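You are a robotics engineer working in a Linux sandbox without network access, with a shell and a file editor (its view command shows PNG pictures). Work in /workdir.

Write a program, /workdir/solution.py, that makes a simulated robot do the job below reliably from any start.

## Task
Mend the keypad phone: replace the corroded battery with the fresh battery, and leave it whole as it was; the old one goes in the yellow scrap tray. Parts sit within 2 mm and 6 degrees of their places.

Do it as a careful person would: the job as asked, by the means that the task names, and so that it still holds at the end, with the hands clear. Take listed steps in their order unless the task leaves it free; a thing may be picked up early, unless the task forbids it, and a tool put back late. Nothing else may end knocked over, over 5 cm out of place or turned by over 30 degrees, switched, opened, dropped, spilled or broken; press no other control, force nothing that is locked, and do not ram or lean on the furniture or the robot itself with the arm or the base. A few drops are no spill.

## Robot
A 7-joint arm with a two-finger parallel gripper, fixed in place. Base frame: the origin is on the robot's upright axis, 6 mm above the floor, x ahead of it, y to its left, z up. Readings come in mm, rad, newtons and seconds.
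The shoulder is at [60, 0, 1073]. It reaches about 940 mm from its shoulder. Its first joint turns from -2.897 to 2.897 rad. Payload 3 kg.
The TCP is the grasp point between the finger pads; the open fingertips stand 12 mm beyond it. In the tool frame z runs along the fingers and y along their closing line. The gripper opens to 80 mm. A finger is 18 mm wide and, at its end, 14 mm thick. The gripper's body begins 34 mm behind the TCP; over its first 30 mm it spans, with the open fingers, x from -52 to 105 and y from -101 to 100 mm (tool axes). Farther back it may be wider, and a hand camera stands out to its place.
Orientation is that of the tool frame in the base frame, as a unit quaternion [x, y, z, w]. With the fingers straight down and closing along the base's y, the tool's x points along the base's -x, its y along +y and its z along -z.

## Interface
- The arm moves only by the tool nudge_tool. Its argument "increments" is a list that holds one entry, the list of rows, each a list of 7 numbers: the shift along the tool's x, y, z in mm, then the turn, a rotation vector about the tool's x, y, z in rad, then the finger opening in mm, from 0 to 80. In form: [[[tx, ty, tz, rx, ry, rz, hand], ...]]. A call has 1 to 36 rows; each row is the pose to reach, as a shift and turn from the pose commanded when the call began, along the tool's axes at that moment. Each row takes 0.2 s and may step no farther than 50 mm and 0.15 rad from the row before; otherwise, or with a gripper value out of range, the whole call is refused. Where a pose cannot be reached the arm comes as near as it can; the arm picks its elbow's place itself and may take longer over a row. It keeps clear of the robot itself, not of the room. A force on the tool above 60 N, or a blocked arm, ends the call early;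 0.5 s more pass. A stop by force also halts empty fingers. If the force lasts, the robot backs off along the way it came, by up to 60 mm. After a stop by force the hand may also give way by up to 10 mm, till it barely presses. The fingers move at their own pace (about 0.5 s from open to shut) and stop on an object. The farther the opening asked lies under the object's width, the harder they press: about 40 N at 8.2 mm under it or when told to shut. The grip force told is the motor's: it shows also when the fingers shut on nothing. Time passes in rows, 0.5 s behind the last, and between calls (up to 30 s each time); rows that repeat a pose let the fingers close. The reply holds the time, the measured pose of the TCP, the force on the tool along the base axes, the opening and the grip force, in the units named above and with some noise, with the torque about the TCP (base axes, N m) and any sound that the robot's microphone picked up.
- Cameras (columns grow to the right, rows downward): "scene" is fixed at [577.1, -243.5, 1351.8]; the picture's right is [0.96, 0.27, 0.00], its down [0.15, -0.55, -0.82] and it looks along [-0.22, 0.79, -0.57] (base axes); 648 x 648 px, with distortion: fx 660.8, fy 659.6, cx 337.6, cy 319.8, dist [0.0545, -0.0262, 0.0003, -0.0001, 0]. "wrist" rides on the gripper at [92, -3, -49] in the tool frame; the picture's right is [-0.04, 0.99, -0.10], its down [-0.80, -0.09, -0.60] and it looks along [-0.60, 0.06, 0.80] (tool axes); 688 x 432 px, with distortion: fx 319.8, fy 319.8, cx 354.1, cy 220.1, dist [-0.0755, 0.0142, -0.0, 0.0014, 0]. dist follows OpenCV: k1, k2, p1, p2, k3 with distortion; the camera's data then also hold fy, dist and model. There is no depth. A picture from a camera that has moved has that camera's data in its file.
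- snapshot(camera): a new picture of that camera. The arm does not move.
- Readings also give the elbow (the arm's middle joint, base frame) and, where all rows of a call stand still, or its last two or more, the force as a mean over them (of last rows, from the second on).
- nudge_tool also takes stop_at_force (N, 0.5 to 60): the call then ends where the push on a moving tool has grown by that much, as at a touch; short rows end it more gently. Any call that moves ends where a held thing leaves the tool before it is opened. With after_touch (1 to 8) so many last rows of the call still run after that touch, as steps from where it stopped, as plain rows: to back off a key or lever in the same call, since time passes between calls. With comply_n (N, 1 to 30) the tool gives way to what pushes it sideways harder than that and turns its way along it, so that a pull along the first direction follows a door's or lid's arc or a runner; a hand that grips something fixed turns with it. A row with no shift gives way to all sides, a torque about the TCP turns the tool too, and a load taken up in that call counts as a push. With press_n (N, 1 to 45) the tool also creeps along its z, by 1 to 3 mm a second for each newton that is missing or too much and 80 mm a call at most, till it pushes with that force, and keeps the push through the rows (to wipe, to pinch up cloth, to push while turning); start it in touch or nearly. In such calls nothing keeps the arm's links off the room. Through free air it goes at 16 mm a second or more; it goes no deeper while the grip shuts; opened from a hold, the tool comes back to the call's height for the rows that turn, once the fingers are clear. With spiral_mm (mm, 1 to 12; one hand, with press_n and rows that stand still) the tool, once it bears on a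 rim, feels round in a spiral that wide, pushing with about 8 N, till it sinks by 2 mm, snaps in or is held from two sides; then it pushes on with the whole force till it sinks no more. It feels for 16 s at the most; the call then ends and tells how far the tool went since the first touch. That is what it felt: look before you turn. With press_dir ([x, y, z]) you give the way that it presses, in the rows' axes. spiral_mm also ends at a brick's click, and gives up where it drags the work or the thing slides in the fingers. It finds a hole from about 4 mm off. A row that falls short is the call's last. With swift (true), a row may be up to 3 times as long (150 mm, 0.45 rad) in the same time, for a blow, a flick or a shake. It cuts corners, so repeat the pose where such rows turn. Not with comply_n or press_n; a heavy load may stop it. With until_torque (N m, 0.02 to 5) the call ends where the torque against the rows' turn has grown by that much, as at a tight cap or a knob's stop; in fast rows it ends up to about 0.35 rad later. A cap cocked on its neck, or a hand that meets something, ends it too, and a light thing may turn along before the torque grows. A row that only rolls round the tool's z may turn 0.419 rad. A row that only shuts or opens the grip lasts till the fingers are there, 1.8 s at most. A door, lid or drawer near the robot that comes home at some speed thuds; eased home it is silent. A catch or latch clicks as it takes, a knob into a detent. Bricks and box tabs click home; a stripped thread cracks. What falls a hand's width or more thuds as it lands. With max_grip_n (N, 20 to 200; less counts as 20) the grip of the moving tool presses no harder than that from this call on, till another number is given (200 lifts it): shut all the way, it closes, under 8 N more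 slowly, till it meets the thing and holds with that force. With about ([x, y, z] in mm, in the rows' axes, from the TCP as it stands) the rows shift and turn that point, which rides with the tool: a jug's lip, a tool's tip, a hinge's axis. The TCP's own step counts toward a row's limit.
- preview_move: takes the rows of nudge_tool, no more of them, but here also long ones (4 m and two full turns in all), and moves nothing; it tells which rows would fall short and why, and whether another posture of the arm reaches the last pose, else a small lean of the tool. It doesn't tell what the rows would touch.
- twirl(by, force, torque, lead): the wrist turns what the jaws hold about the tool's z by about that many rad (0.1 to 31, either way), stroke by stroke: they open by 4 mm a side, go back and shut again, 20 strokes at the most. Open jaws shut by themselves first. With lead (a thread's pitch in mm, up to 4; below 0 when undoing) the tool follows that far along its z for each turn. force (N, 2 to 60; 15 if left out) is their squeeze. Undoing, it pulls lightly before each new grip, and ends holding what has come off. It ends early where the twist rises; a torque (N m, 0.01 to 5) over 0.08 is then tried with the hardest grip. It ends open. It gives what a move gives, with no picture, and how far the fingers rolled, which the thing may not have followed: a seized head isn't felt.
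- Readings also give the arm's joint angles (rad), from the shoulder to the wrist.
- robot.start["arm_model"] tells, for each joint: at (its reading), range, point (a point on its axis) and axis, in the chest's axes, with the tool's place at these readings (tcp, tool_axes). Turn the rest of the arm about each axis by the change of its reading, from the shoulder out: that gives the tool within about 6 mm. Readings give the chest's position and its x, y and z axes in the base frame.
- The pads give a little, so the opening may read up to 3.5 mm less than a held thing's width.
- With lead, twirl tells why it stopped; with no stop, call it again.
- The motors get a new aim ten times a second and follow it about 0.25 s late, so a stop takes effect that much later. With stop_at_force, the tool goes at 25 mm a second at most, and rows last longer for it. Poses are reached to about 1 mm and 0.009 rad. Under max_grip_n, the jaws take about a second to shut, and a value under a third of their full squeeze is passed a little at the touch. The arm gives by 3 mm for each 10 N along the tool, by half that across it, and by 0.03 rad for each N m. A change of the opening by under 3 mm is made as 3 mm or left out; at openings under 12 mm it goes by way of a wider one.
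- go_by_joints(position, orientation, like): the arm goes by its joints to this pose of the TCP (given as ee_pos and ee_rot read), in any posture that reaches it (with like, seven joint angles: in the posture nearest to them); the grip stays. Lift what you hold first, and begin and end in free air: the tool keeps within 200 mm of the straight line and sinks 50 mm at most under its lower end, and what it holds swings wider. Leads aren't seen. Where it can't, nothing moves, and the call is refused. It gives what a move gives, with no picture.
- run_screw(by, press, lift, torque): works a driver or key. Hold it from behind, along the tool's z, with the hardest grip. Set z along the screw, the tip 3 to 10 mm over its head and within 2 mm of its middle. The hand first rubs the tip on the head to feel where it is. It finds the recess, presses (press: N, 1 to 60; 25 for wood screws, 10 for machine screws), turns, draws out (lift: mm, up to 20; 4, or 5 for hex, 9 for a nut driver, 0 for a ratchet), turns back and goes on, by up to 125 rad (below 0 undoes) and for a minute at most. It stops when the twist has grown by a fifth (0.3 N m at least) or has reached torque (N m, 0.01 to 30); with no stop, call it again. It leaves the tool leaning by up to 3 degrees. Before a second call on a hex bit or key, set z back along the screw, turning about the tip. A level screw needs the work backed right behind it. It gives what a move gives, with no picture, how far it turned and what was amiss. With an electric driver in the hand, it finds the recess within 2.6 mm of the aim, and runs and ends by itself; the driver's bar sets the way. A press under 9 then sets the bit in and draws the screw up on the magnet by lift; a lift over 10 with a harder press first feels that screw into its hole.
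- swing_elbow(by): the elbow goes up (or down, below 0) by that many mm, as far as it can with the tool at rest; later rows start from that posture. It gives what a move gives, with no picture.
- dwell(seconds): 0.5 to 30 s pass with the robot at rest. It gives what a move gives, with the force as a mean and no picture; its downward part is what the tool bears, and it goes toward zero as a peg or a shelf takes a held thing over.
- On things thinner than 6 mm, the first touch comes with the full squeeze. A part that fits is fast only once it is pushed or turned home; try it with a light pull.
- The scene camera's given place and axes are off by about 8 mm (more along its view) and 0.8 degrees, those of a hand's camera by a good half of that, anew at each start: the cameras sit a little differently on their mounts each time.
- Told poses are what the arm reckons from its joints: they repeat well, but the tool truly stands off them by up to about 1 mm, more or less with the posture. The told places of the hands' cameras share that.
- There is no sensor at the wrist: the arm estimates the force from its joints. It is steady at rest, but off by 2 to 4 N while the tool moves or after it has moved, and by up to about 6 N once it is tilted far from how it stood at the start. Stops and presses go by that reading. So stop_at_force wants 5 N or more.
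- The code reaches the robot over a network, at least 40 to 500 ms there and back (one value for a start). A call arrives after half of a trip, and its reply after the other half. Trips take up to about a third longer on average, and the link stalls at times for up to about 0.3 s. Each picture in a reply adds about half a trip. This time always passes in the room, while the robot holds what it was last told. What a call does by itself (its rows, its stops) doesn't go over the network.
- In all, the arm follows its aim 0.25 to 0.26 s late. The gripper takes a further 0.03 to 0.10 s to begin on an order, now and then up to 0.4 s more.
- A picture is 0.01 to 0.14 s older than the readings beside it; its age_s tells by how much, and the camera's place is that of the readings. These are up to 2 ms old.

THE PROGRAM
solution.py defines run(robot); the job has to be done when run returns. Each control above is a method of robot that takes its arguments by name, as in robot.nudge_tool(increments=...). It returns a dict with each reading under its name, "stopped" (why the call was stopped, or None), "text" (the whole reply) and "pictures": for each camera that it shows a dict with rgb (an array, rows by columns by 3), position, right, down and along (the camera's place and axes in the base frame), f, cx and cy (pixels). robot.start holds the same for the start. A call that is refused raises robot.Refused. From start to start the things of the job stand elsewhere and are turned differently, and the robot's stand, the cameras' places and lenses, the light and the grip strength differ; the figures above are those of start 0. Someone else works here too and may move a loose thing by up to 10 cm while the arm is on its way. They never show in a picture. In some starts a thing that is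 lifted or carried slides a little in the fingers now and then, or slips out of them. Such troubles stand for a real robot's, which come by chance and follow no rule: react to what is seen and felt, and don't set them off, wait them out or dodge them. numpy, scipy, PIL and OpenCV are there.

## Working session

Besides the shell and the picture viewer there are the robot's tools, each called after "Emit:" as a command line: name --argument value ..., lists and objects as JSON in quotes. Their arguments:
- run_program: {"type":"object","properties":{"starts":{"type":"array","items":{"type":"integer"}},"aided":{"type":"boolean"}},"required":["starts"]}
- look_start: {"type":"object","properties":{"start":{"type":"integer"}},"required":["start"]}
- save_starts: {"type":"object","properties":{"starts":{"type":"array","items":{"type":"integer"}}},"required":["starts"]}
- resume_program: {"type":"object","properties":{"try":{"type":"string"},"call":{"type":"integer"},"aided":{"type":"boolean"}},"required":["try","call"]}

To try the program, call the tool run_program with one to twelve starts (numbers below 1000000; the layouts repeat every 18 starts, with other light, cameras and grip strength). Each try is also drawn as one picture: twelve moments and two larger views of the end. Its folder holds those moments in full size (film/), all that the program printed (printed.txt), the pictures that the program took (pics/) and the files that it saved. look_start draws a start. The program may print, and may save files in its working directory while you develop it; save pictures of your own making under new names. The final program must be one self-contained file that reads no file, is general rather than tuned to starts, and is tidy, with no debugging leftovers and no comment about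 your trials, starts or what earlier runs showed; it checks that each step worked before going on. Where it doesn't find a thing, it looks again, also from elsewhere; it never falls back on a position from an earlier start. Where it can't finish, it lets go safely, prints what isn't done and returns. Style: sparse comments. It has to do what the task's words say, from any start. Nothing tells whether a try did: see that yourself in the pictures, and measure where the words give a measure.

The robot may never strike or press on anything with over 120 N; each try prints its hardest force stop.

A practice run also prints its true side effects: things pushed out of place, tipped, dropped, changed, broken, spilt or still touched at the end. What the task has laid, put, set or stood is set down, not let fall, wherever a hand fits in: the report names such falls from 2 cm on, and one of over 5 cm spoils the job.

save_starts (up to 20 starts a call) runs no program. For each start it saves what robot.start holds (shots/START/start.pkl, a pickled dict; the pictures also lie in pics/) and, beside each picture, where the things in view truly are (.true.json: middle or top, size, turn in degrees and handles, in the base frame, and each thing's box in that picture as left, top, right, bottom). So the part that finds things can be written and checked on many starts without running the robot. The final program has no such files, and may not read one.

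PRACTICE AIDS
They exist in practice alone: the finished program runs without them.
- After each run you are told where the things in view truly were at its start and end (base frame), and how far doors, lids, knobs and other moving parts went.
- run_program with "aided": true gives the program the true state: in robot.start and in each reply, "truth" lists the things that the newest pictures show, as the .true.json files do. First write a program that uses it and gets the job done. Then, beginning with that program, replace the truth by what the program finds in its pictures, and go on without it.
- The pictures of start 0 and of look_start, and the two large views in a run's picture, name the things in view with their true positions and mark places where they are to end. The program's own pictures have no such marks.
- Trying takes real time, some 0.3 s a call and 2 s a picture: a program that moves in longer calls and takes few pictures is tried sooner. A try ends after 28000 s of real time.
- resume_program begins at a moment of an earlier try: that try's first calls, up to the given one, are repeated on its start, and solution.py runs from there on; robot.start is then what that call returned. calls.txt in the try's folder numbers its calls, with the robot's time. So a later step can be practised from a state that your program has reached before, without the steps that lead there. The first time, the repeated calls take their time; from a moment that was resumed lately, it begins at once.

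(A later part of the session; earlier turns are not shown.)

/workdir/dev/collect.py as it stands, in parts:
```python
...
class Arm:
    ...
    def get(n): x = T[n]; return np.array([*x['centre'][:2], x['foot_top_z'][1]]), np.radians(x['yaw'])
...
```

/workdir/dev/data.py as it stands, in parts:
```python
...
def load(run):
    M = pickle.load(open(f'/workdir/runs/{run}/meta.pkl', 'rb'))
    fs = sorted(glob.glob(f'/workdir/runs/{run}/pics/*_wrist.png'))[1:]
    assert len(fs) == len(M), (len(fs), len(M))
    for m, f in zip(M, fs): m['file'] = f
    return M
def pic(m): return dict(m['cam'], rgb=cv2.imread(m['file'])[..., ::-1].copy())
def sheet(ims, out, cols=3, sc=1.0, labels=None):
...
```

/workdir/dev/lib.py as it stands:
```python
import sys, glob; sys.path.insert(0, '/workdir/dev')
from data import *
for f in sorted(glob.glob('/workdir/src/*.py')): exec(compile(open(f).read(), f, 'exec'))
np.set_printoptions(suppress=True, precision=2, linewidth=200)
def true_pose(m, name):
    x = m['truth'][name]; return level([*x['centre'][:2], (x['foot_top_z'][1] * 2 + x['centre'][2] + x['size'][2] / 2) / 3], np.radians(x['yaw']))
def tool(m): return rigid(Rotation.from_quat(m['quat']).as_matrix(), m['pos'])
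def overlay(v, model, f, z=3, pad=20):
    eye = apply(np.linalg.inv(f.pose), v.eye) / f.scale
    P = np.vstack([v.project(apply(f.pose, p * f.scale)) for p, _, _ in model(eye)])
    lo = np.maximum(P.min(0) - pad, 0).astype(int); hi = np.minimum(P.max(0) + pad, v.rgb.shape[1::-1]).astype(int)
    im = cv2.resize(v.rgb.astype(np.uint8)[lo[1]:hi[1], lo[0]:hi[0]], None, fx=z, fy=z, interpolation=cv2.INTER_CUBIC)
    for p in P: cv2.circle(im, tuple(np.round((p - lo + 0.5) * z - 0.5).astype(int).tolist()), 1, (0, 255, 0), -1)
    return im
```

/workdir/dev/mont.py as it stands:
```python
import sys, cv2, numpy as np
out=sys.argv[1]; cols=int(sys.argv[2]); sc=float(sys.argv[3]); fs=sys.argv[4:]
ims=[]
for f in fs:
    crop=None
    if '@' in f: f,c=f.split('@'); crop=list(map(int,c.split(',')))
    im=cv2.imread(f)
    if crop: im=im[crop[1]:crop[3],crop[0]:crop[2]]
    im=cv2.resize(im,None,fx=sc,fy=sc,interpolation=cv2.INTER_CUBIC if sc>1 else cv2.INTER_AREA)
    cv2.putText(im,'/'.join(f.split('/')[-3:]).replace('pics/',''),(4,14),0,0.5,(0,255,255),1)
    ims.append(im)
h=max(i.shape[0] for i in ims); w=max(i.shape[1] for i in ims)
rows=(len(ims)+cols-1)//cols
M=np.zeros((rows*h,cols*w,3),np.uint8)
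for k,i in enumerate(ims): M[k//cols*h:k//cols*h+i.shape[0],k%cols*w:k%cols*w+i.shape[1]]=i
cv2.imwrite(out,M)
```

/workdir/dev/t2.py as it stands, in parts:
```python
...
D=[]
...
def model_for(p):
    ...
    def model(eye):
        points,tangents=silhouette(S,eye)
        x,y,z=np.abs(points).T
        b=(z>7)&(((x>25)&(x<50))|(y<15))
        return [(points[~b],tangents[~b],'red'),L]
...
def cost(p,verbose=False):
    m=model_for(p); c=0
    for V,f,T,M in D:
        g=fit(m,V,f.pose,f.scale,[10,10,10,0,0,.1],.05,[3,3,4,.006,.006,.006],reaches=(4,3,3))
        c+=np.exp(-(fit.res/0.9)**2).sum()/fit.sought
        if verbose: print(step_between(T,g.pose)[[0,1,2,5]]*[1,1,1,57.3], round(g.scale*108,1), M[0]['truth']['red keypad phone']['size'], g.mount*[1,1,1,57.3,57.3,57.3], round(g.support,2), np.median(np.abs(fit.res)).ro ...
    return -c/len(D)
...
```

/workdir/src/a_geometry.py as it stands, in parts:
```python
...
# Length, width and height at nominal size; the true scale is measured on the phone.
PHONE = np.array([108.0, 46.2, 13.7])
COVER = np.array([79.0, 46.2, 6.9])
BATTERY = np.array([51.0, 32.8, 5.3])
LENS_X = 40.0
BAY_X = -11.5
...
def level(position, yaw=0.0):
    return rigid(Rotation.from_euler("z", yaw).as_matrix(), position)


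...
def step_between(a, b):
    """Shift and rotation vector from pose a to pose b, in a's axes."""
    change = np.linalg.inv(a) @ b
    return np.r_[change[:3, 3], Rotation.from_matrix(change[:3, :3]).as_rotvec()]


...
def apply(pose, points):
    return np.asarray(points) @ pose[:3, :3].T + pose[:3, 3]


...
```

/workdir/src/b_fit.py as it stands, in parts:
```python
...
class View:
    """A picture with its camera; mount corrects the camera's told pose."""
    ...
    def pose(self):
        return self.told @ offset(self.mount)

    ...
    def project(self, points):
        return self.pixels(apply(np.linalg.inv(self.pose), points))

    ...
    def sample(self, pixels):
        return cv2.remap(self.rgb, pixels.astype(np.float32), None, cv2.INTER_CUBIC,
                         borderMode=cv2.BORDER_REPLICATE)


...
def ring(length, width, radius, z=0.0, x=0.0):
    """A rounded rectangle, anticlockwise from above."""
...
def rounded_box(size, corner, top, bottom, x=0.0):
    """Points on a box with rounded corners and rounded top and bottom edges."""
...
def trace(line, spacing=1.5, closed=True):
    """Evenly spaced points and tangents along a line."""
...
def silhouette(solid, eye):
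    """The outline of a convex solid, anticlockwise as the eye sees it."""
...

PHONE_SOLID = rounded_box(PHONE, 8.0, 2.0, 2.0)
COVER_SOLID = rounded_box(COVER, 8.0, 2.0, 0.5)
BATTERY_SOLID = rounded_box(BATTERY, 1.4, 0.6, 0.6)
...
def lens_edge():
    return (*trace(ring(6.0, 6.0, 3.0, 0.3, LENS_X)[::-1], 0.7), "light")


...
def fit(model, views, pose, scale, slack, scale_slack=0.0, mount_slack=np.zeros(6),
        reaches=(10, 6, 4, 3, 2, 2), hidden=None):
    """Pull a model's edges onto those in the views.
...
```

```bash
cd /workdir/dev && python3 - <<'EOF'
import pickle,numpy as np
np.set_printoptions(suppress=True, precision=3, linewidth=200)
for s in list(range(36)):
    r=pickle.load(open(f'/workdir/shots/{s}/start.pkl','rb'))
    print(s,[(p.get('model'),p['rgb'].shape[:2],p['f'],p.get('dist')) for p in r['pictures'].values()])
EOF
head -30 /workdir/runs/012_start2/log.txt | cut -c1-220
```

```text
0 [('radial', (648, 648), 660.8, array([ 0.054, -0.026,  0.   , -0.   ,  0.   ])), ('radial', (432, 688), 319.8, array([-0.075,  0.014, -0.   ,  0.001,  0.   ]))]
1 [('radial', (648, 648), 653.3, array([ 0.04 , -0.004, -0.001,  0.001,  0.   ])), ('radial', (432, 688), 260.8, array([0.   , 0.01 , 0.001, 0.   , 0.   ]))]
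2 [('radial', (648, 648), 805.9, array([ 0.078, -0.017,  0.   ,  0.   ,  0.   ])), ('radial', (432, 688), 332.3, array([-0.072,  0.018,  0.001, -0.   ,  0.   ]))]
3 [('radial', (648, 648), 865.8, array([0.076, 0.005, 0.001, 0.001, 0.   ])), ('radial', (432, 688), 312.7, array([ 0.002, -0.016,  0.001, -0.001,  0.   ]))]
4 [('radial', (648, 648), 668.6, array([ 0.062, -0.029, -0.   , -0.   ,  0.   ])), ('radial', (432, 688), 264.6, array([-0.043,  0.028, -0.001, -0.   ,  0.   ]))]
5 [('radial', (648, 648), 737.4, array([ 0.051, -0.016,  0.001,  0.001,  0.   ])), ('radial', (432, 688), 320.6, array([-0.019,  0.004,  0.001, -0.001,  0.   ]))]
6 [('radial', (648, 648), 646.8, array([ 0.075, -0.024, -0.   ,  0.001,  0.   ])), ('radial', (432, 688), 294.4, array([-0.013,  0.016, -0.   , -0.001,  0.   ]))]
7 [('radial', (648, 648), 635.2, array([ 0.041, -0.03 ,  0.   ,  0.002,  0.   ])), ('radial', (432, 688), 278.4, array([-0.006,  0.005, -0.001, -0.001,  0.   ]))]
8 [('radial', (648, 648), 619.0, array([ 0.081, -0.022, -0.   ,  0.   ,  0.   ])), ('radial', (432, 688), 302.6, array([-0.073,  0.016, -0.001,  0.001,  0.   ]))]
9 [('radial', (648, 648), 704.7, array([ 0.014, -0.019, -0.   , -0.001,  0.   ])), ('radial', (432, 688), 317.3, array([-0.048,  0.022, -0.   ,  0.002,  0.   ]))]
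10 [('radial', (648, 648), 883.2, array([ 0.032, -0.004,  0.001, -0.002,  0.   ])), ('radial', (432, 688), 284.1, array([-0.026,  0.002,  0.   ,  0.002,  0.   ]))]
11 [('radial', (648, 648), 666.0, array([ 0.075,  0.   , -0.001, -0.001,  0.   ])), ('radial', (432, 688), 342.7, array([-0.074,  0.013,  0.001, -0.001,  0.   ]))]
12 [('radial', (648, 648), 883.2, array([ 0.051, -0.014, -0.001, -0.   ,  0.   ])), ('radial', (432, 688), 278.1, array([-0.017,  0.009, -0.001,  0.   ,  0.   ]))]
13 [('radial', (648, 648), 843.3, array([0.004, 0.007, 0.001, 0.001, 0.   ])), ('radial', (432, 688), 302.0, array([ 0.001,  0.008, -0.001, -0.   ,  0.   ]))]
14 [('radial', (648, 648), 831.6, array([ 0.043, -0.016, -0.   ,  0.   ,  0.   ])), ('radial', (432, 688), 279.9, array([-0.005,  0.007,  0.001, -0.001,  0.   ]))]
15 [('radial', (648, 648), 743.3, array([ 0.081, -0.02 , -0.001,  0.001,  0.   ])), ('radial', (432, 688), 283.7, array([-0.004,  0.004,  0.001,  0.001,  0.   ]))]
16 [('radial', (648, 648), 668.4, array([ 0.052, -0.006, -0.001,  0.001,  0.   ])), ('radial', (432, 688), 370.7, array([-0.064, -0.007,  0.   , -0.001,  0.   ]))]
17 [('radial', (648, 648), 865.8, array([ 0.044, -0.016,  0.   ,  0.001,  0.   ])), ('radial', (432, 688), 335.4, array([-0.066,  0.035,  0.   ,  0.   ,  0.   ]))]
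18 [('radial', (648, 648), 901.0, array([ 0.038, -0.015, -0.   ,  0.001,  0.   ])), ('radial', (432, 688), 317.8, array([-0.018,  0.012,  0.002,  0.   ,  0.   ]))]
19 [('radial', (648, 648), 686.5, array([ 0.015, -0.004,  0.   ,  0.001,  0.   ])), ('radial', (432, 688), 266.4, array([ 0.   , -0.003, -0.   ,  0.001,  0.   ]))]
20 [('radial', (648, 648), 627.0, array([ 0.081, -0.023,  0.002, -0.   ,  0.   ])), ('radial', (432, 688), 275.7, array([-0.065,  0.023, -0.002, -0.   ,  0.   ]))]
21 [('radial', (648, 648), 805.6, array([ 0.067, -0.02 , -0.001, -0.001,  0.   ])), ('radial', (432, 688), 283.5, array([-0.019,  0.002,  0.001,  0.001,  0.   ]))]
22 [('radial', (648, 648), 583.1, array([ 0.065, -0.021, -0.001, -0.   ,  0.   ])), ('radial', (432, 688), 271.7, array([-0.04 ,  0.016,  0.   ,  0.001,  0.   ]))]
23 [('radial', (648, 648), 668.1, array([ 0.037,  0.004,  0.001, -0.002,  0.   ])), ('radial', (432, 688), 287.1, array([-0.021, -0.007, -0.002,  0.001,  0.   ]))]
24 [('radial', (648, 648), 716.1, array([ 0.074, -0.018, -0.001, -0.   ,  0.   ])), ('radial', (432, 688), 331.8, array([-0.036,  0.02 , -0.001, -0.002,  0.   ]))]
25 [('radial', (648, 648), 765.6, array([ 0.02 , -0.011,  0.001,  0.001,  0.   ])), ('radial', (432, 688), 295.1, array([-0.025,  0.011,  0.001,  0.001,  0.   ]))]
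26 [('radial', (648, 648), 686.5, array([ 0.018,  0.008, -0.   , -0.   ,  0.   ])), ('radial', (432, 688), 284.4, array([-0.015,  0.016,  0.001,  0.   ,  0.   ]))]
27 [('radial', (648, 648), 836.9, array([ 0.028, -0.003, -0.001, -0.001,  0.   ])), ('radial', (432, 688), 269.0, array([-0.024,  0.022,  0.001,  0.   ,  0.   ]))]
28 [('radial', (648, 648), 719.6, array([ 0.024, -0.018, -0.   ,  0.   ,  0.   ])), ('radial', (432, 688), 279.5, array([-0.013,  0.017, -0.   , -0.002,  0.   ]))]
29 [('radial', (648, 648), 878.2, array([ 0.04 , -0.001,  0.   , -0.001,  0.   ])), ('radial', (432, 688), 330.5, array([-0.043,  0.011, -0.   , -0.002,  0.   ]))]
30 [('radial', (648, 648), 757.2, array([ 0.01 ,  0.013,  0.   , -0.   ,  0.   ])), ('radial', (432, 688), 280.4, array([-0.048,  0.033,  0.002, -0.001,  0.   ]))]
31 [('radial', (648, 648), 544.6, array([ 0.065, -0.032,  0.   , -0.001,  0.   ])), ('radial', (432, 688), 318.3, array([ 0.004, -0.018, -0.002,  0.   ,  0.   ]))]
32 [('radial', (648, 648), 874.5, array([ 0.015,  0.001,  0.001, -0.001,  0.   ])), ('radial', (432, 688), 301.5, array([ 0.004, -0.005,  0.001, -0.001,  0.   ]))]
33 [('radial', (648, 648), 753.2, array([ 0.012,  0.007, -0.001,  0.002,  0.   ])), ('radial', (432, 688), 329.4, array([-0.044,  0.02 , -0.   ,  0.001,  0.   ]))]
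34 [('radial', (648, 648), 631.4, array([ 0.067, -0.018,  0.001,  0.001,  0.   ])), ('radial', (432, 688), 348.5, array([-0.017, -0.019,  0.   , -0.002,  0.   ]))]
35 [('radial', (648, 648), 651.7, array([ 0.048, -0.007, -0.   , -0.   ,  0.   ])), ('radial', (432, 688), 318.0, array([-0.026,  0.008, -0.001, -0.001,  0.   ]))]
3.1 aim [ 7.4690e+02 -3.2987e+02  1.0013e+03 -8.9000e-01  2.0000e-01] err [-9.8  0.5  1.1] F [ 0.7 -0.3 -0.4] w 80.0 g 0.1 q7 0.302 {} 
SNAP over fresh ba [839.0, -310.0, 754.0] y157.0 t0 | red keyp [696.0, -407.0, 760.0] y-141.0 t0 | battery  [707.0, -398.0, 764.0] y-141.0 t0 | scrap [527.0, -501.0, 740.0] y-152.0 tNone | battery  [837.0, -309.0, 744.0]
5.4 aim [ 6.3810e+02 -4.1797e+02  1.0013e+03 -8.9000e-01  2.0000e-01] err [-8.  -1.6  1. ] F [ 0.8 -0.7 -0.3] w 80.0 g 0.0 q7 -0.033 {} 
SNAP over fresh ba [839.0, -310.0, 754.0] y157.0 t0 | red keyp [696.0, -407.0, 760.0] y-141.0 t0 | battery  [707.0, -398.0, 764.0] y-141.0 t0 | scrap [527.0, -501.0, 740.0] y-152.0 tNone | battery  [837.0, -309.0, 744.0]
8.4 aim [ 715.67 -409.63  863.55   -1.86    0.  ] err [-7.9 -0.4  1.1] F [ 0.8 -0.6  0. ] w 80.0 g 0.2 q7 0.955 {} 
SNAP cal fresh ba [839.0, -310.0, 754.0] y157.0 t0 | red keyp [696.0, -407.0, 760.0] y-141.0 t0 | battery  [707.0, -398.0, 764.0] y-141.0 t0 | scrap [527.0, -501.0, 740.0] y-152.0 tNone | battery  [837.0, -309.0, 744.0] 
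11.3 aim [ 6.9276e+02 -4.4272e+02  8.3457e+02 -8.9000e-01  2.5000e-01] err [-5.7  2.9  6.3] F [ 1.5 -0.1  0.4] w 80.0 g 0.0 q7 0.251 {} 
SNAP cal fresh ba [839.0, -310.0, 754.0] y157.0 t0 | red keyp [696.0, -407.0, 760.0] y-141.0 t0 | battery  [707.0, -398.0, 764.0] y-141.0 t0 | scrap [527.0, -501.0, 740.0] y-152.0 tNone | battery  [837.0, -309.0, 744.0] 
13.7 aim [ 7.2789e+02 -3.7416e+02  8.4692e+02 -8.9000e-01 -1.0000e-01] err [1.  0.2 5.7] F [ 1.1  0.  -0.7] w 80.0 g 0.0 q7 0.216 {} 
SNAP cal fresh ba [839.0, -310.0, 754.0] y157.0 t0 | red keyp [696.0, -407.0, 760.0] y-141.0 t0 | battery  [707.0, -398.0, 764.0] y-141.0 t0 | scrap [527.0, -501.0, 740.0] y-152.0 tNone | battery  [837.0, -309.0, 744.0] 
17.7 aim [ 7.0859e+02 -3.5177e+02  8.2395e+02  6.8000e-01  5.5000e-01] err [3.9 1.  5.1] F [ 0.4 -1.8 -0.8] w 80.0 g 0.0 q7 -0.979 {} 
SNAP cal fresh ba [839.0, -310.0, 754.0] y157.0 t0 | red keyp [696.0, -407.0, 760.0] y-141.0 t0 | battery  [707.0, -398.0, 764.0] y-141.0 t0 | scrap [527.0, -501.0, 740.0] y-152.0 tNone | battery  [837.0, -309.0, 744.0] 
19.9 aim [ 6.9608e+02 -3.9407e+02  8.3883e+02  6.8000e-01  0.0000e+00] err [-0.6  3.1  5.5] F [ 0.8 -0.4 -0.1] w 80.0 g 0.1 q7 -1.312 {} 
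SNAP cal fresh ba [839.0, -310.0, 754.0] y157.0 t0 | red keyp [696.0, -407.0, 760.0] y-141.0 t0 | battery  [707.0, -398.0, 764.0] y-141.0 t0 | scrap [527.0, -501.0, 740.0] y-152.0 tNone | battery  [837.0, -309.0, 744.0] 
21.9 aim [ 7.07e+02 -3.98e+02  7.87e+02  6.80e-01  0.00e+00] err [0.3 0.5 5.8] F [ 0.9  0.7 -0.8] w 12.2 g 0.0 q7 -1.3 {} 
25.0 aim [ 7.07e+02 -3.98e+02  7.73e+02  6.80e-01  0.00e+00] err [1.3 0.  6.5] F [-0.8  1.2  2.1] w 12.5 g 0.5 q7 -1.299 {'stop_at_force': 6} 
26.0 aim [ 7.070e+02 -3.980e+02  7.836e+02  6.800e-01  0.000e+00] err [0.5 0.3 5.4] F [ 0.5  0.4 -0.3] w 12.2 g 0.0 q7 -1.299 {} 
27.7 aim [ 7.070e+02 -3.980e+02  7.836e+02  6.800e-01  0.000e+00] err [0.6 0.1 5.6] F [ 0.5  0.3 -0.2] w 59.7 g 0.1 q7 -1.299 {} 
28.8 aim [ 7.070e+02 -3.980e+02  7.836e+02  6.800e-01  0.000e+00] err [0.6 0.1 5.6] F [ 0.5  0.3 -0.2] w 59.7 g 0.1 q7 -1.299 {} 
30.3 aim [ 7.070e+02 -3.980e+02  7.736e+02  6.800e-01  0.000e+00] err [1.  0.2 6.3] F [ 0.4 -0.1 -0.5] w 59.7 g 0.0 q7 -1.299 {'stop_at_force': 7} 
31.4 aim [ 7.060e+02 -3.982e+02  7.673e+02  6.800e-01  0.000e+00] err [ 1.2 -0.1  6.2] F [1.5 0.1 0.7] w 59.7 g 0.1 q7 -1.299 {} 
32.5 aim [ 7.058e+02 -3.979e+02  7.674e+02  6.800e-01  0.000e+00] err [ 1.4 -0.4  6.2] F [1.4 0.1 0.8] w 59.7 g 0.0 q7 -1.299 {} 
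33.6 aim [ 7.056e+02 -3.976e+02  7.674e+02  6.800e-01  0.000e+00] err [ 0.5 -0.4  6.4] F [ 0.2 -0.3  0.5] w 59.7 g 0.0 q7 -1.3 {} 
SNAP cover_pre fresh ba [839.0, -310.0, 754.0] y157.0 t0 | red keyp [696.0, -407.0, 760.0] y-141.0 t0 | battery  [707.0, -398.0, 764.0] y-141.0 t0 | scrap [527.0, -501.0, 740.0] y-152.0 tNone | battery  [837.0, -309.0, 7
35.6 aim [ 7.056e+02 -3.976e+02  7.674e+02  6.800e-01  0.000e+00] err [ 0.7 -0.8  6.3] F [ 0.9 -1.1 -0.1] w 47.3 g 26.8 q7 -1.3 {'max_grip_n': 40} 
SNAP cover_grip fresh ba [839.0, -310.0, 754.0] y157.0 t0 | red keyp [696.0, -407.0, 760.0] y-141.0 t0 | battery  [707.0, -398.0, 764.0] y-141.0 t0 | scrap [527.0, -501.0, 740.0] y-152.0 tNone | battery  [837.0, -309.0, 
37.2 aim [ 7.056e+02 -3.976e+02  7.689e+02  6.800e-01  0.000e+00] err [ 0.7 -0.8  4.8] F [ 1.3 -1.2 -2.4] w 47.3 g 26.0 q7 -1.302 {} 
38.5 aim [ 7.0570e+02 -3.9762e+02  7.7040e+02  6.8000e-01  0.0000e+00] err [ 1.4 -0.1  5.7] F [ 0.3 -0.6  0.6] w 46.4 g 24.9 q7 -1.3 {}  heard: pop
39.8 aim [ 7.0570e+02 -3.9762e+02  7.7190e+02  6.8000e-01  0.0000e+00] err [1.3 0.  5.9] F [ 0.4 -1.   0.3] w 46.4 g 24.8 q7 -1.299 {} 
41.2 aim [ 7.0570e+02 -3.9762e+02  7.8950e+02  6.8000e-01  0.0000e+00] err [0.  0.1 5.3] F [ 1.2 -0.2 -0.4] w 46.4 g 24.9 q7 -1.299 {} 
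```

```bash
cd /workdir/dev && python3 - <<'EOF'
src=open('t2.py').read().split('best=cost')[0]
exec(src)
DD=list(D)
for d in DD:
    D[:]=[d]; V=d[0]; f0=V[0].focal.copy(); d0=V[0].dist.copy(); c0=V[0].centre.copy(); out=[]
    for k in (0.98,0.99,1,1.01,1.02):
        for v in V: v.focal=f0*k
        out.append(round(-cost(par),3))
    for v in V: v.focal=f0
    out.append('k1')
    for k in (-0.02,-0.01,0.01,0.02):
        for v in V: v.dist=d0+[k,0,0,0,0]
        out.append(round(-cost(par),3))
    for v in V: v.dist=d0
    out.append('tilt')
    g=fit(model_for(par),V,d[1].pose,d[1].scale,[10,10,10,.02,.02,.1],.05,[3,3,4,.006,.006,.006],reaches=(4,3,3))
    out.append(round(np.exp(-(fit.res/0.9)**2).sum()/fit.sought,3)); 
    print(out, step_between(d[2],g.pose)*[1,1,1,57.3,57.3,57.3], g.scale*108)
    for v in V:
        h=fit(model_for(par),[v],g.pose,g.scale,[10,10,10,.02,.02,.1],reaches=(4,3,3)); print(round(np.exp(-(fit.res/0.9)**2).sum()/fit.sought,2),end=' ')
    print()
EOF
```

```text
[np.float64(0.783), np.float64(0.833), np.float64(0.855), np.float64(0.807), np.float64(0.744), 'k1', np.float64(0.842), np.float64(0.857), np.float64(0.836), np.float64(0.809), 'tilt', np.float64(0.857)] [0.13 0.31 0.58 0.01 0.09 0.32] 107.65382538487766
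0.91 0.89 0.91 0.94 0.91 0.93 0.87 0.83 
[np.float64(0.776), np.float64(0.827), np.float64(0.86), np.float64(0.831), np.float64(0.781), 'k1', np.float64(0.82), np.float64(0.846), np.float64(0.857), np.float64(0.835), 'tilt', np.float64(0.86)] [ 0.09 -0.32  0.17  0.05 -0.03 -0.29] 114.1210750665162
0.9 0.91 0.86 0.93 0.92 0.95 0.88 0.82 
[np.float64(0.599), np.float64(0.654), np.float64(0.669), np.float64(0.698), np.float64(0.677), 'k1', np.float64(0.647), np.float64(0.659), np.float64(0.674), np.float64(0.665), 'tilt', np.float64(0.666)] [ 0.42  0.53 -0.02 -0.02  0.08 -0.21] 107.26109913843548
0.93 0.92 0.88 0.92 0.91 0.84 0.89 0.79 
[np.float64(0.748), np.float64(0.81), np.float64(0.852), np.float64(0.798), np.float64(0.721), 'k1', np.float64(0.818), np.float64(0.843), np.float64(0.838), np.float64(0.808), 'tilt', np.float64(0.853)] [ 0.07  0.31  0.84 -0.01  0.09  0.36] 114.77962201279007
0.89 0.87 0.9 0.89 0.88 0.94 0.87 0.83 
[np.float64(0.75), np.float64(0.798), np.float64(0.833), np.float64(0.803), np.float64(0.745), 'k1', np.float64(0.803), np.float64(0.823), np.float64(0.828), np.float64(0.815), 'tilt', np.float64(0.833)] [ 0.31  0.28  0.1  -0.02 -0.04 -0.16] 109.12956231897896
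0.82 0.85 0.86 0.91 0.89 0.91 0.85 0.82 
[np.float64(0.718), np.float64(0.748), np.float64(0.811), np.float64(0.776), np.float64(0.712), 'k1', np.float64(0.784), np.float64(0.803), np.float64(0.797), np.float64(0.768), 'tilt', np.float64(0.811)] [-0.09 -0.15  0.61  0.05 -0.02 -0.01] 103.28000494131122
0.9 0.88 0.88 0.94 0.89 0.95 0.87 0.77 
```

```bash
cd /workdir && python3 - <<'EOF'
import re
a=open('src/a_geometry.py').read()
a=a.replace('PHONE = np.array([108.0, 46.2, 13.7])','PHONE = np.array([108.0, 46.15, 14.7])').replace('COVER = np.array([79.0, 46.2, 6.9])','COVER = np.array([79.1, 46.15, 6.9])').replace('LENS_X = 40.0','LENS_X = 41.55')
open('src/a_geometry.py','w').write(a)
b=open('src/b_fit.py').read()
b=b.replace('rounded_box(PHONE, 8.0, 2.0, 2.0)','rounded_box(PHONE, 6.0, 1.2, 1.8)').replace('rounded_box(COVER, 8.0, 2.0, 0.5)','rounded_box(COVER, 6.0, 1.2, 0.5)').replace('ring(6.0, 6.0, 3.0, 0.3, LENS_X)','ring(6.16, 6.16, 3.08, 0.3, LENS_X)')
open('src/b_fit.py','w').write(b)
EOF
cd dev && cat > t3.py <<'EOF'
from lib import *
def calib(run):
    M=load(run); V=[View(pic(m)) for m in M if m['tag'] in('over','cal','cover_pre')]
    T=true_pose(M[0],'red keypad phone')
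    f=fit(phone_edges,V,T,1.0,[10,10,10,0,0,.1],.05,[3,3,4,.006,.006,.006],reaches=(20,14,10,6,4,3,2,2))
    return M,f
def rect(v,pose,s,half=(35,25),k=12,z=0):
    xs=np.arange(-half[0],half[0],1/k); ys=np.arange(half[1],-half[1],-1/k)
    G=np.stack([*np.meshgrid(xs,ys),np.full((len(ys),len(xs)),float(z))],-1)*s
    im=np.clip(v.sample(v.project(apply(pose,G))),0,255).astype(np.uint8)
    im=np.clip(255*(im/255.)**0.6,0,255).astype(np.uint8)
    for x in range(-(half[0]//5)*5,half[0],5): cv2.line(im,(int((x+half[0])*k),0),(int((x+half[0])*k),14 if x%10==0 else 7),(0,255,0) if x else (255,0,0),1)
    for y in range(-(half[1]//5)*5,half[1],5): cv2.line(im,(0,int((half[1]-y)*k)),(14 if y%10==0 else 7,int((half[1]-y)*k)),(0,255,0) if y else (255,0,0),1)
    return im
if __name__=='__main__':
    ims=[]
    for run in ('012_start0','012_start7'):
        M,f=calib(run)
        g=lambda tag:[m for m in M if m['tag']==tag]
        V=[View(pic(m),f.mount) for m in g('fresh')]
        b=fit(battery_edges,V,true_pose(g('fresh')[0],'fresh battery'),f.scale,[5,5,5,0,0,.1],reaches=(6,4,3,2,2)); print(b.support,step_between(true_pose(g('fresh')[0],'fresh battery'),b.pose))
        ims.append(rect(V[1],b.pose,f.scale,k=9))
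        P=f.pose@level([-11.5*f.scale,0,0])
        ims.append(rect(View(pic(g('open')[0]),f.mount),P,f.scale,k=9,z=-1.6))
        ims.append(rect(View(pic(g('empty')[0]),f.mount),P,f.scale,k=9,z=-5))
        ims.append(rect(View(pic(g('seated')[1]),f.mount),P,f.scale,k=9,z=-1.6))
        ims.append(cv2.resize(pic(g('fresh_hover')[0])['rgb'][200:425,200:515],None,fx=2,fy=2))
        ims.append(cv2.resize(pic(g('back_hover')[0])['rgb'][200:425,200:515],None,fx=2,fy=2))
    sheet(ims,'/workdir/pics/m.png',3)
EOF
python3 t3.py
```

```text
0.8062283737024222 [ 0.13 -0.21  0.56  0.    0.   -0.  ]
0.8055555555555556 [ 0.27 -0.49  1.64  0.    0.   -0.01]
```

View /workdir/pics/m.png

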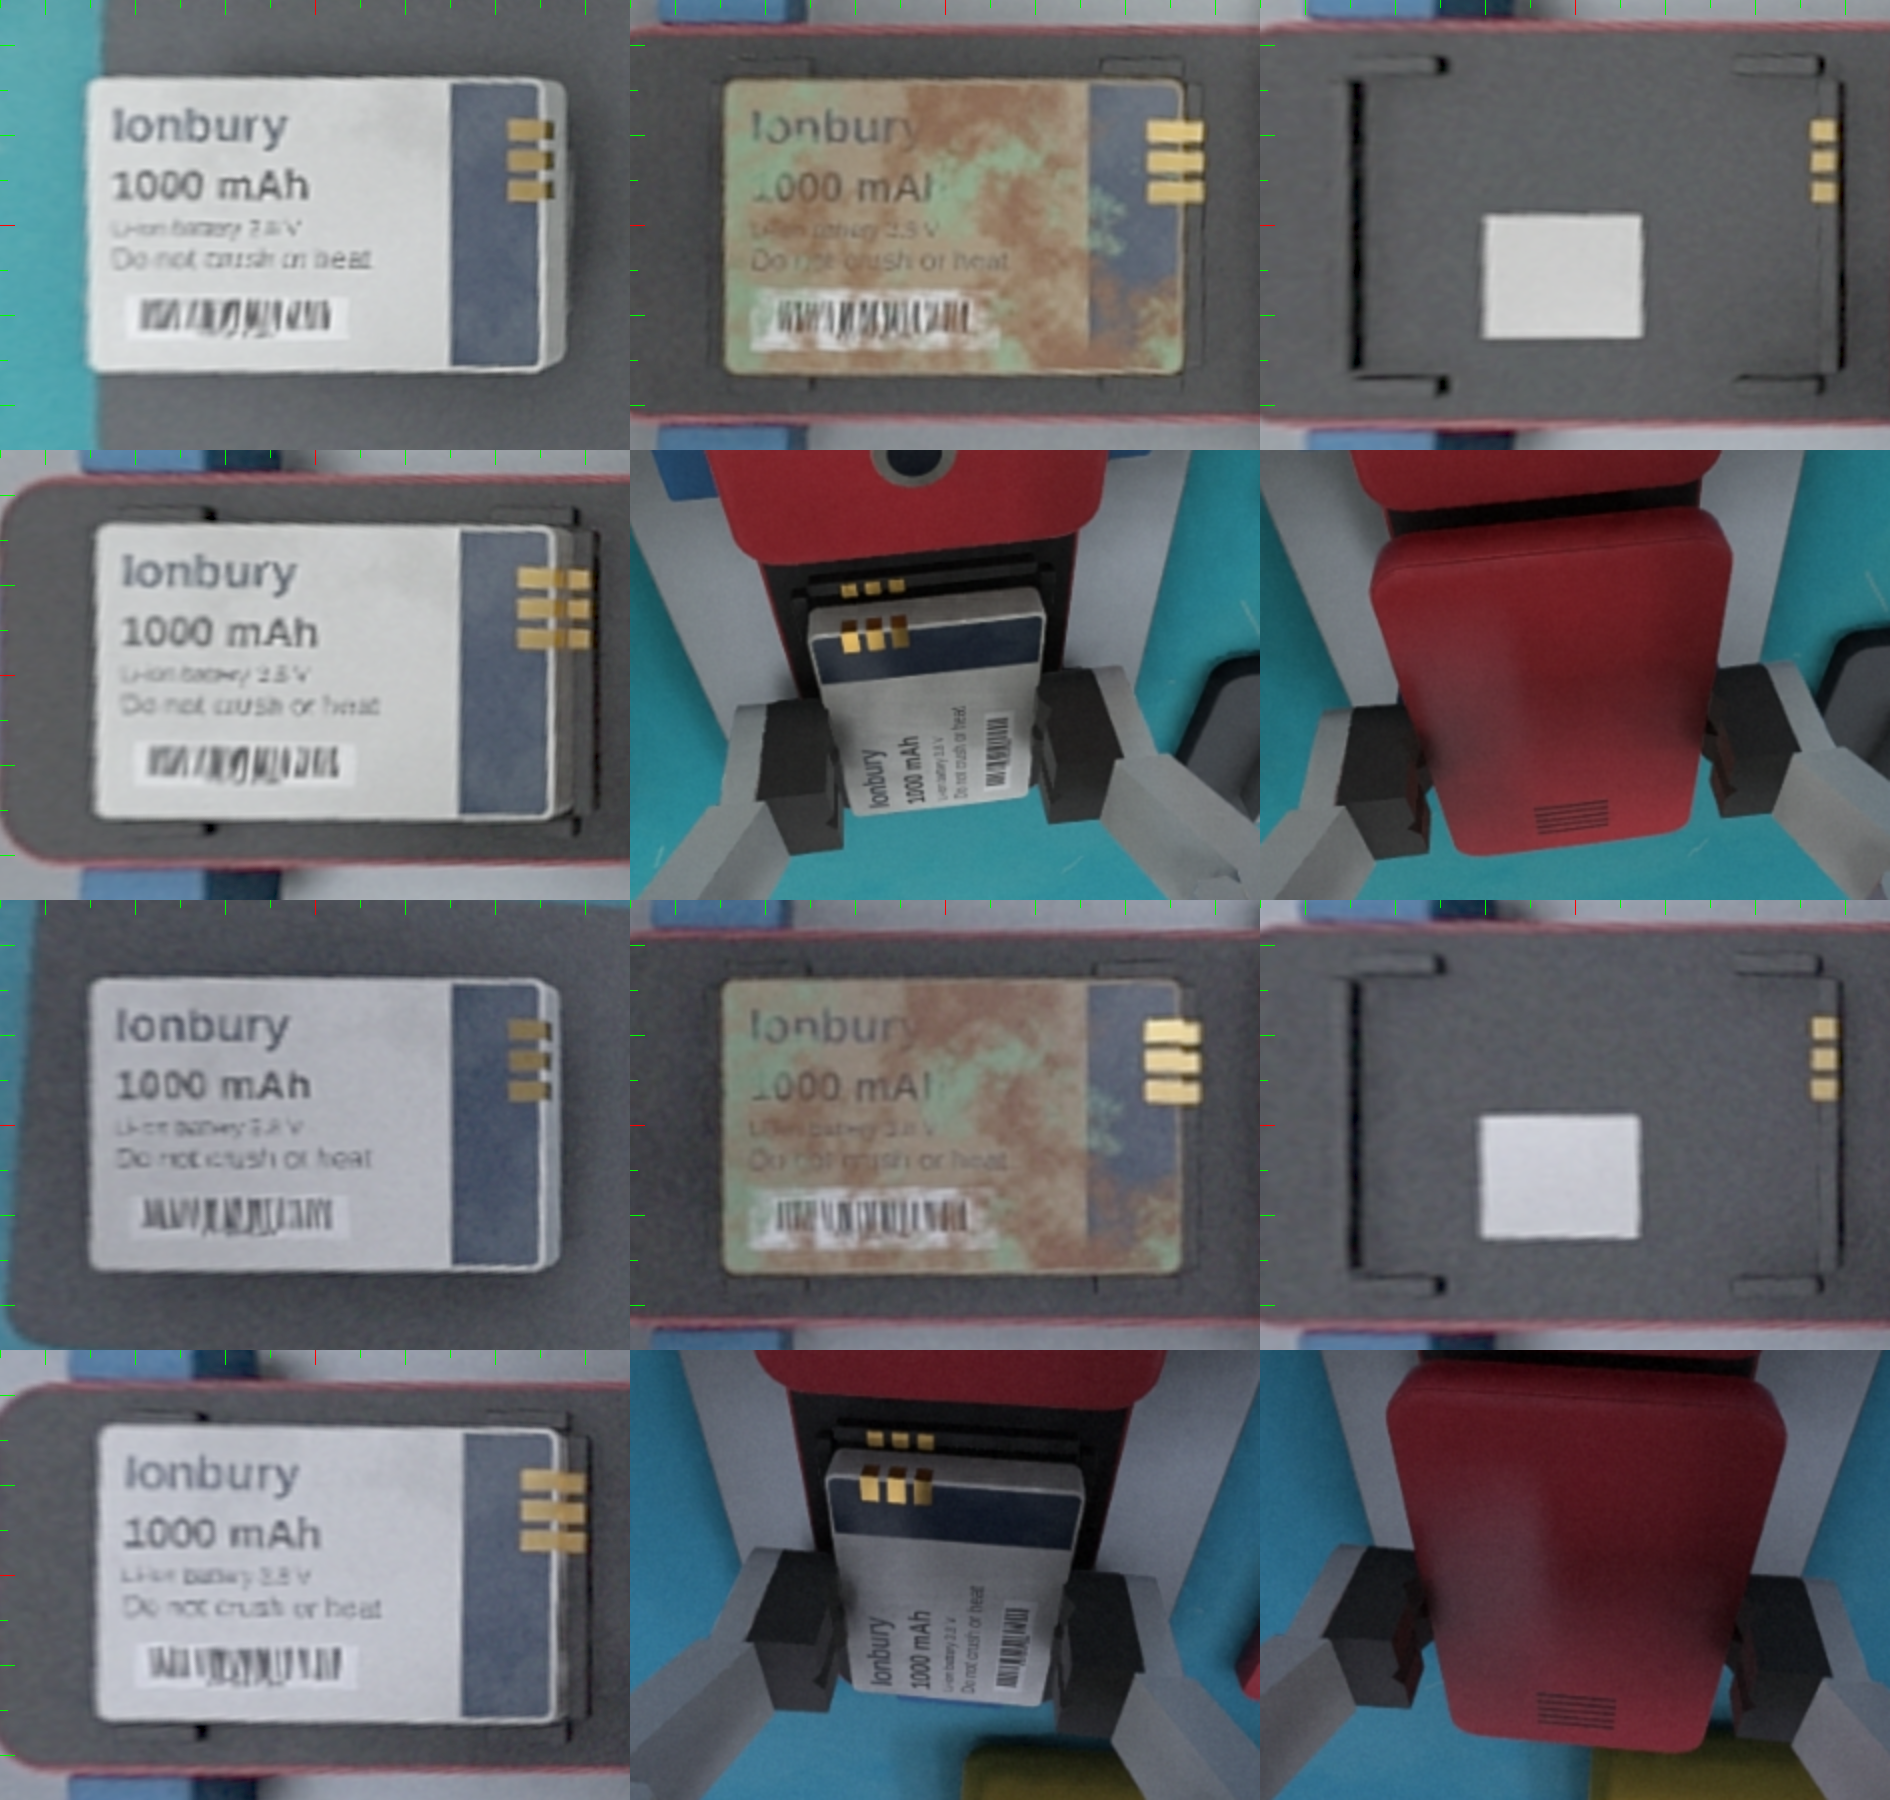

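```bash
cd /workdir/dev && cat > t4.py <<'EOF'
from t3 import *
C={r:calib(r) for r in ['012_start%d'%i for i in (0,2,7,10,17)]}
def tune(par,cost,steps=(0.4,0.2,0.1)):
    best=cost(par)
    for st in steps:
        for k in par:
            for sg in (1,-1):
                imp=False
                while True:
                    q=dict(par); q[k]+=sg*st
                    if k in('top','bottom') and not 0.05<q[k]<q['corner']: break
                    if k=='corner' and q[k]<=max(q['top'],q['bottom']): break
                    c=cost(q)
                    if c<best-1e-4: best,par,imp=c,q,True
                    else: break
                if imp: break
        print(round(best,4),{k:round(v,2) for k,v in par.items()},flush=True)
    cost(par,True); return par
def bm(p):
    S=rounded_box([p['l'],p['w'],p['h']],p['corner'],p['top'],p['bottom']); band=trace([[p['bx'],-14,0],[p['bx'],14,0]],1.0,closed=False)
    return lambda eye:[(*silhouette(S,eye),'light'),(*band,'light')]
def cm(p):
    S=rounded_box([p['l'],p['w'],p['h']],p['corner'],p['top'],p['bottom'])
    return lambda eye:[(*silhouette(S,eye),'red')]
def mk(groups,name,model):
    D=[]
    for r,(M,f) in C.items():
        for tags in groups:
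            ms=[m for m in M if m['tag'] in tags]
            if len(ms)>=2: D.append((r,[View(pic(m),f.mount) for m in ms],true_pose(ms[0],name),f))
    def cost(p,verbose=False):
        c=0; m=model(p)
        for r,V,T,f in D:
            g=fit(m,V,T,f.scale,[5,5,5,0,0,.1],reaches=(6,4,3,3)); c+=np.exp(-(fit.res/0.9)**2).sum()/fit.sought
            if verbose: print(r,len(V),step_between(T,g.pose)*[1,1,1,57,57,57],round(g.support,2),'rel phone',step_between(f.pose,g.pose)[:3]/f.scale,[step_between(g.pose,fit(m,[v],g.pose,f.scale,[5,5,5,0,0,.1],reaches=(4,3,2)).pose)[:3].round(1).tolist() for v in V])
        return -c/len(D)
    return cost
tune(dict(l=51,w=32.8,h=5.3,corner=1.4,top=.6,bottom=.6,bx=15),mk([('fresh_far','fresh','fresh_pre'),('seated',)],'fresh battery',bm))
tune(dict(l=79.1,w=46.15,h=6.9,corner=6,top=1.2,bottom=.5),mk([('parked_far','parked','back_pre','open')],'battery cover',cm))
print(C['012_start7'][0][12]['truth']['corroded battery'],C['012_start7'][0][12]['truth']['fresh battery'])
import pickle
for s in (0,1,2,16):
    r=pickle.load(open(f'/workdir/shots/{s}/start.pkl','rb')); print(r['chest position'],r['ee_pos'],r['arm_model'] if s==0 else '')
EOF
python3 t4.py
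```

```text
-0.8396 {'l': 51.4, 'w': 32.8, 'h': 5.3, 'corner': 1.8, 'top': 0.2, 'bottom': 0.6, 'bx': 15}
-0.8455 {'l': 51.2, 'w': 33.0, 'h': 5.3, 'corner': 1.6, 'top': 0.4, 'bottom': 0.6, 'bx': 15}
-0.849 {'l': 51.3, 'w': 32.9, 'h': 5.2, 'corner': 1.6, 'top': 0.4, 'bottom': 0.6, 'bx': 15}
012_start0 4 [-0.23 -0.13  0.16  0.    0.   -0.16] 0.96 rel phone [-96.6  -99.63 -10.25] [[-0.1, -0.8, 0.8], [-0.0, -0.0, -0.2], [0.1, -0.1, -0.1], [-0.3, 0.3, -0.1]]
012_start0 2 [-0.84  0.33 -0.44  0.    0.   -0.02] 0.93 rel phone [-10.99   0.28  -2.15] [[-0.0, -0.1, 0.1], [0.1, 0.0, 0.1]]
012_start2 4 [ 0.08  0.86 -1.27  0.    0.   -0.21] 0.99 rel phone [-173.26   13.58  -11.47] [[0.2, -0.1, 0.3], [-0.0, -0.1, -0.0], [0.0, -0.1, 0.1], [0.1, 0.1, 0.1]]
012_start7 4 [-0.17 -0.66  0.81  0.    0.   -0.56] 0.99 rel phone [195.89  -3.14 -12.38] [[-0.1, 0.9, 0.6], [-0.0, -0.1, 0.1], [0.0, 0.3, -0.3], [-0.0, -0.1, 0.0]]
012_start7 2 [ 0.4   0.16 -0.03  0.    0.   -0.11] 0.86 rel phone [-10.39   0.16  -1.88] [[-0.5, 0.4, -1.0], [0.1, -0.0, 0.1]]
012_start10 3 [-0.48 -0.23 -0.05  0.    0.   -0.52] 0.93 rel phone [-150.99   30.76  -11.14] [[1.2, -1.1, -1.6], [-0.0, 0.1, 0.2], [0.2, -0.0, 0.1]]
012_start17 4 [-0.72  0.23  0.93  0.    0.   -0.42] 0.9 rel phone [-191.73   22.67  -10.23] [[-0.1, 0.7, 0.9], [0.0, -0.0, 0.2], [0.2, 0.0, 0.3], [0.8, 0.0, -0.0]]
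-0.6797 {'l': 78.7, 'w': 46.15, 'h': 6.5, 'corner': 5.6, 'top': 1.2, 'bottom': 0.5}
-0.6821 {'l': 78.7, 'w': 46.15, 'h': 6.5, 'corner': 5.8, 'top': 1.0, 'bottom': 0.7}
-0.6851 {'l': 78.8, 'w': 46.25, 'h': 6.3, 'corner': 5.8, 'top': 1.0, 'bottom': 0.7}
012_start0 5 [-0.51  0.74  0.05  0.    0.    0.34] 0.62 rel phone [ 38.54 -95.71 -24.4 ] [[-0.1, 0.0, 0.1], [0.3, 0.3, 0.6], [0.2, -0.1, 0.2], [-0.0, -0.0, 0.0], [-0.0, -0.0, 0.0]]
012_start7 5 [0.23 0.1  1.14 0.   0.   0.29] 0.89 rel phone [-38.02 -94.24 -24.15] [[-0.3, -0.0, 0.2], [0.0, -0.2, 0.0], [-0.3, 0.1, -0.3], [0.0, -0.1, -0.1], [0.2, 0.2, -0.1]]
{'name': 'corroded battery', 'centre': [463.0, 567.0, 775.0], 'size': [54.0, 35.0, 6.0], 'yaw': -51.0, 'tilt': 0, 'foot_top_z': [772.0, 777.0]} {'name': 'fresh battery', 'centre': [599.0, 395.0, 763.0], 'size': [54.0, 35.0, 6.0], 'yaw': 115.0, 'tilt': 0, 'foot_top_z': [760.0, 766.0]}
[-0.0, 0.2, 1072.9] [49.2, 410.2, 988.8] {'at': [1.14511, -0.32917, 0.45902, 2.62026, 0.19583, 0.82781, 1.44932], 'range': [[-2.86234, 2.86234], [-1.72788, 1.72788], [-2.86234, 2.86234], [0.10472, 3.03687], [-2.86234, 2.86234], [-0.57596, 3.12414], [-3.64774, 2.07694]], 'point': [[60.0, 0.0, 0.0], [60.0, 0.0, 0.0], [17.8, -93.0, 299.0], [13.4, -14.2, 322.9], [38.4, 322.9, 122.9], [38.4, 322.9, 122.9], [49.1, 410.2, 15.9]], 'axis': [[0.0, 0.0, 1.0], [-0.9107, 0.413, 0.0], [-0.1335, -0.2944, 0.9463], [-0.9896, -0.0116, -0.1433], [0.0893, 0.7313, -0.6762], [-0.9926, 0.1213, 0.0001], [0.0, 0.0003, -1.0]], 'slides': [False, False, False, False, False, False, False], 'tcp': [49.1, 410.3, -84.1], 'tool_axes': [[-1.0, 0.0, 0.0], [0.0, 1.0, 0.0003], [0.0, 0.0003, -1.0]]}
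[0.0, -0.0, 1073.1] [377.6, 301.3, 1062.2] 
[0.0, 0.1, 1072.9] [413.2, -254.6, 1048.2] 
[-0.0, -0.1, 1072.8] [-135.1, 527.5, 1010.9] 
```

```bash
cd /workdir && ls shots/0 shots/0/pics runs/012_start7/film && python3 dev/mont.py pics/m2.png 6 0.5 $(for i in $(seq 0 17); do ls shots/$i/pics/*scene.png; done)
```

```text
runs/012_start7/film:
00_0s.png
01_19s.png
02_37s.png
03_50s.png
04_70s.png
05_86s.png
06_103s.png
07_122s.png
08_146s.png
09_162s.png
10_191s.png
11_213s.png

shots/0:
pics
start.pkl

shots/0/pics:
000_scene.json
000_scene.png
000_scene.true.json
000_wrist.json
000_wrist.png
000_wrist.true.json
```

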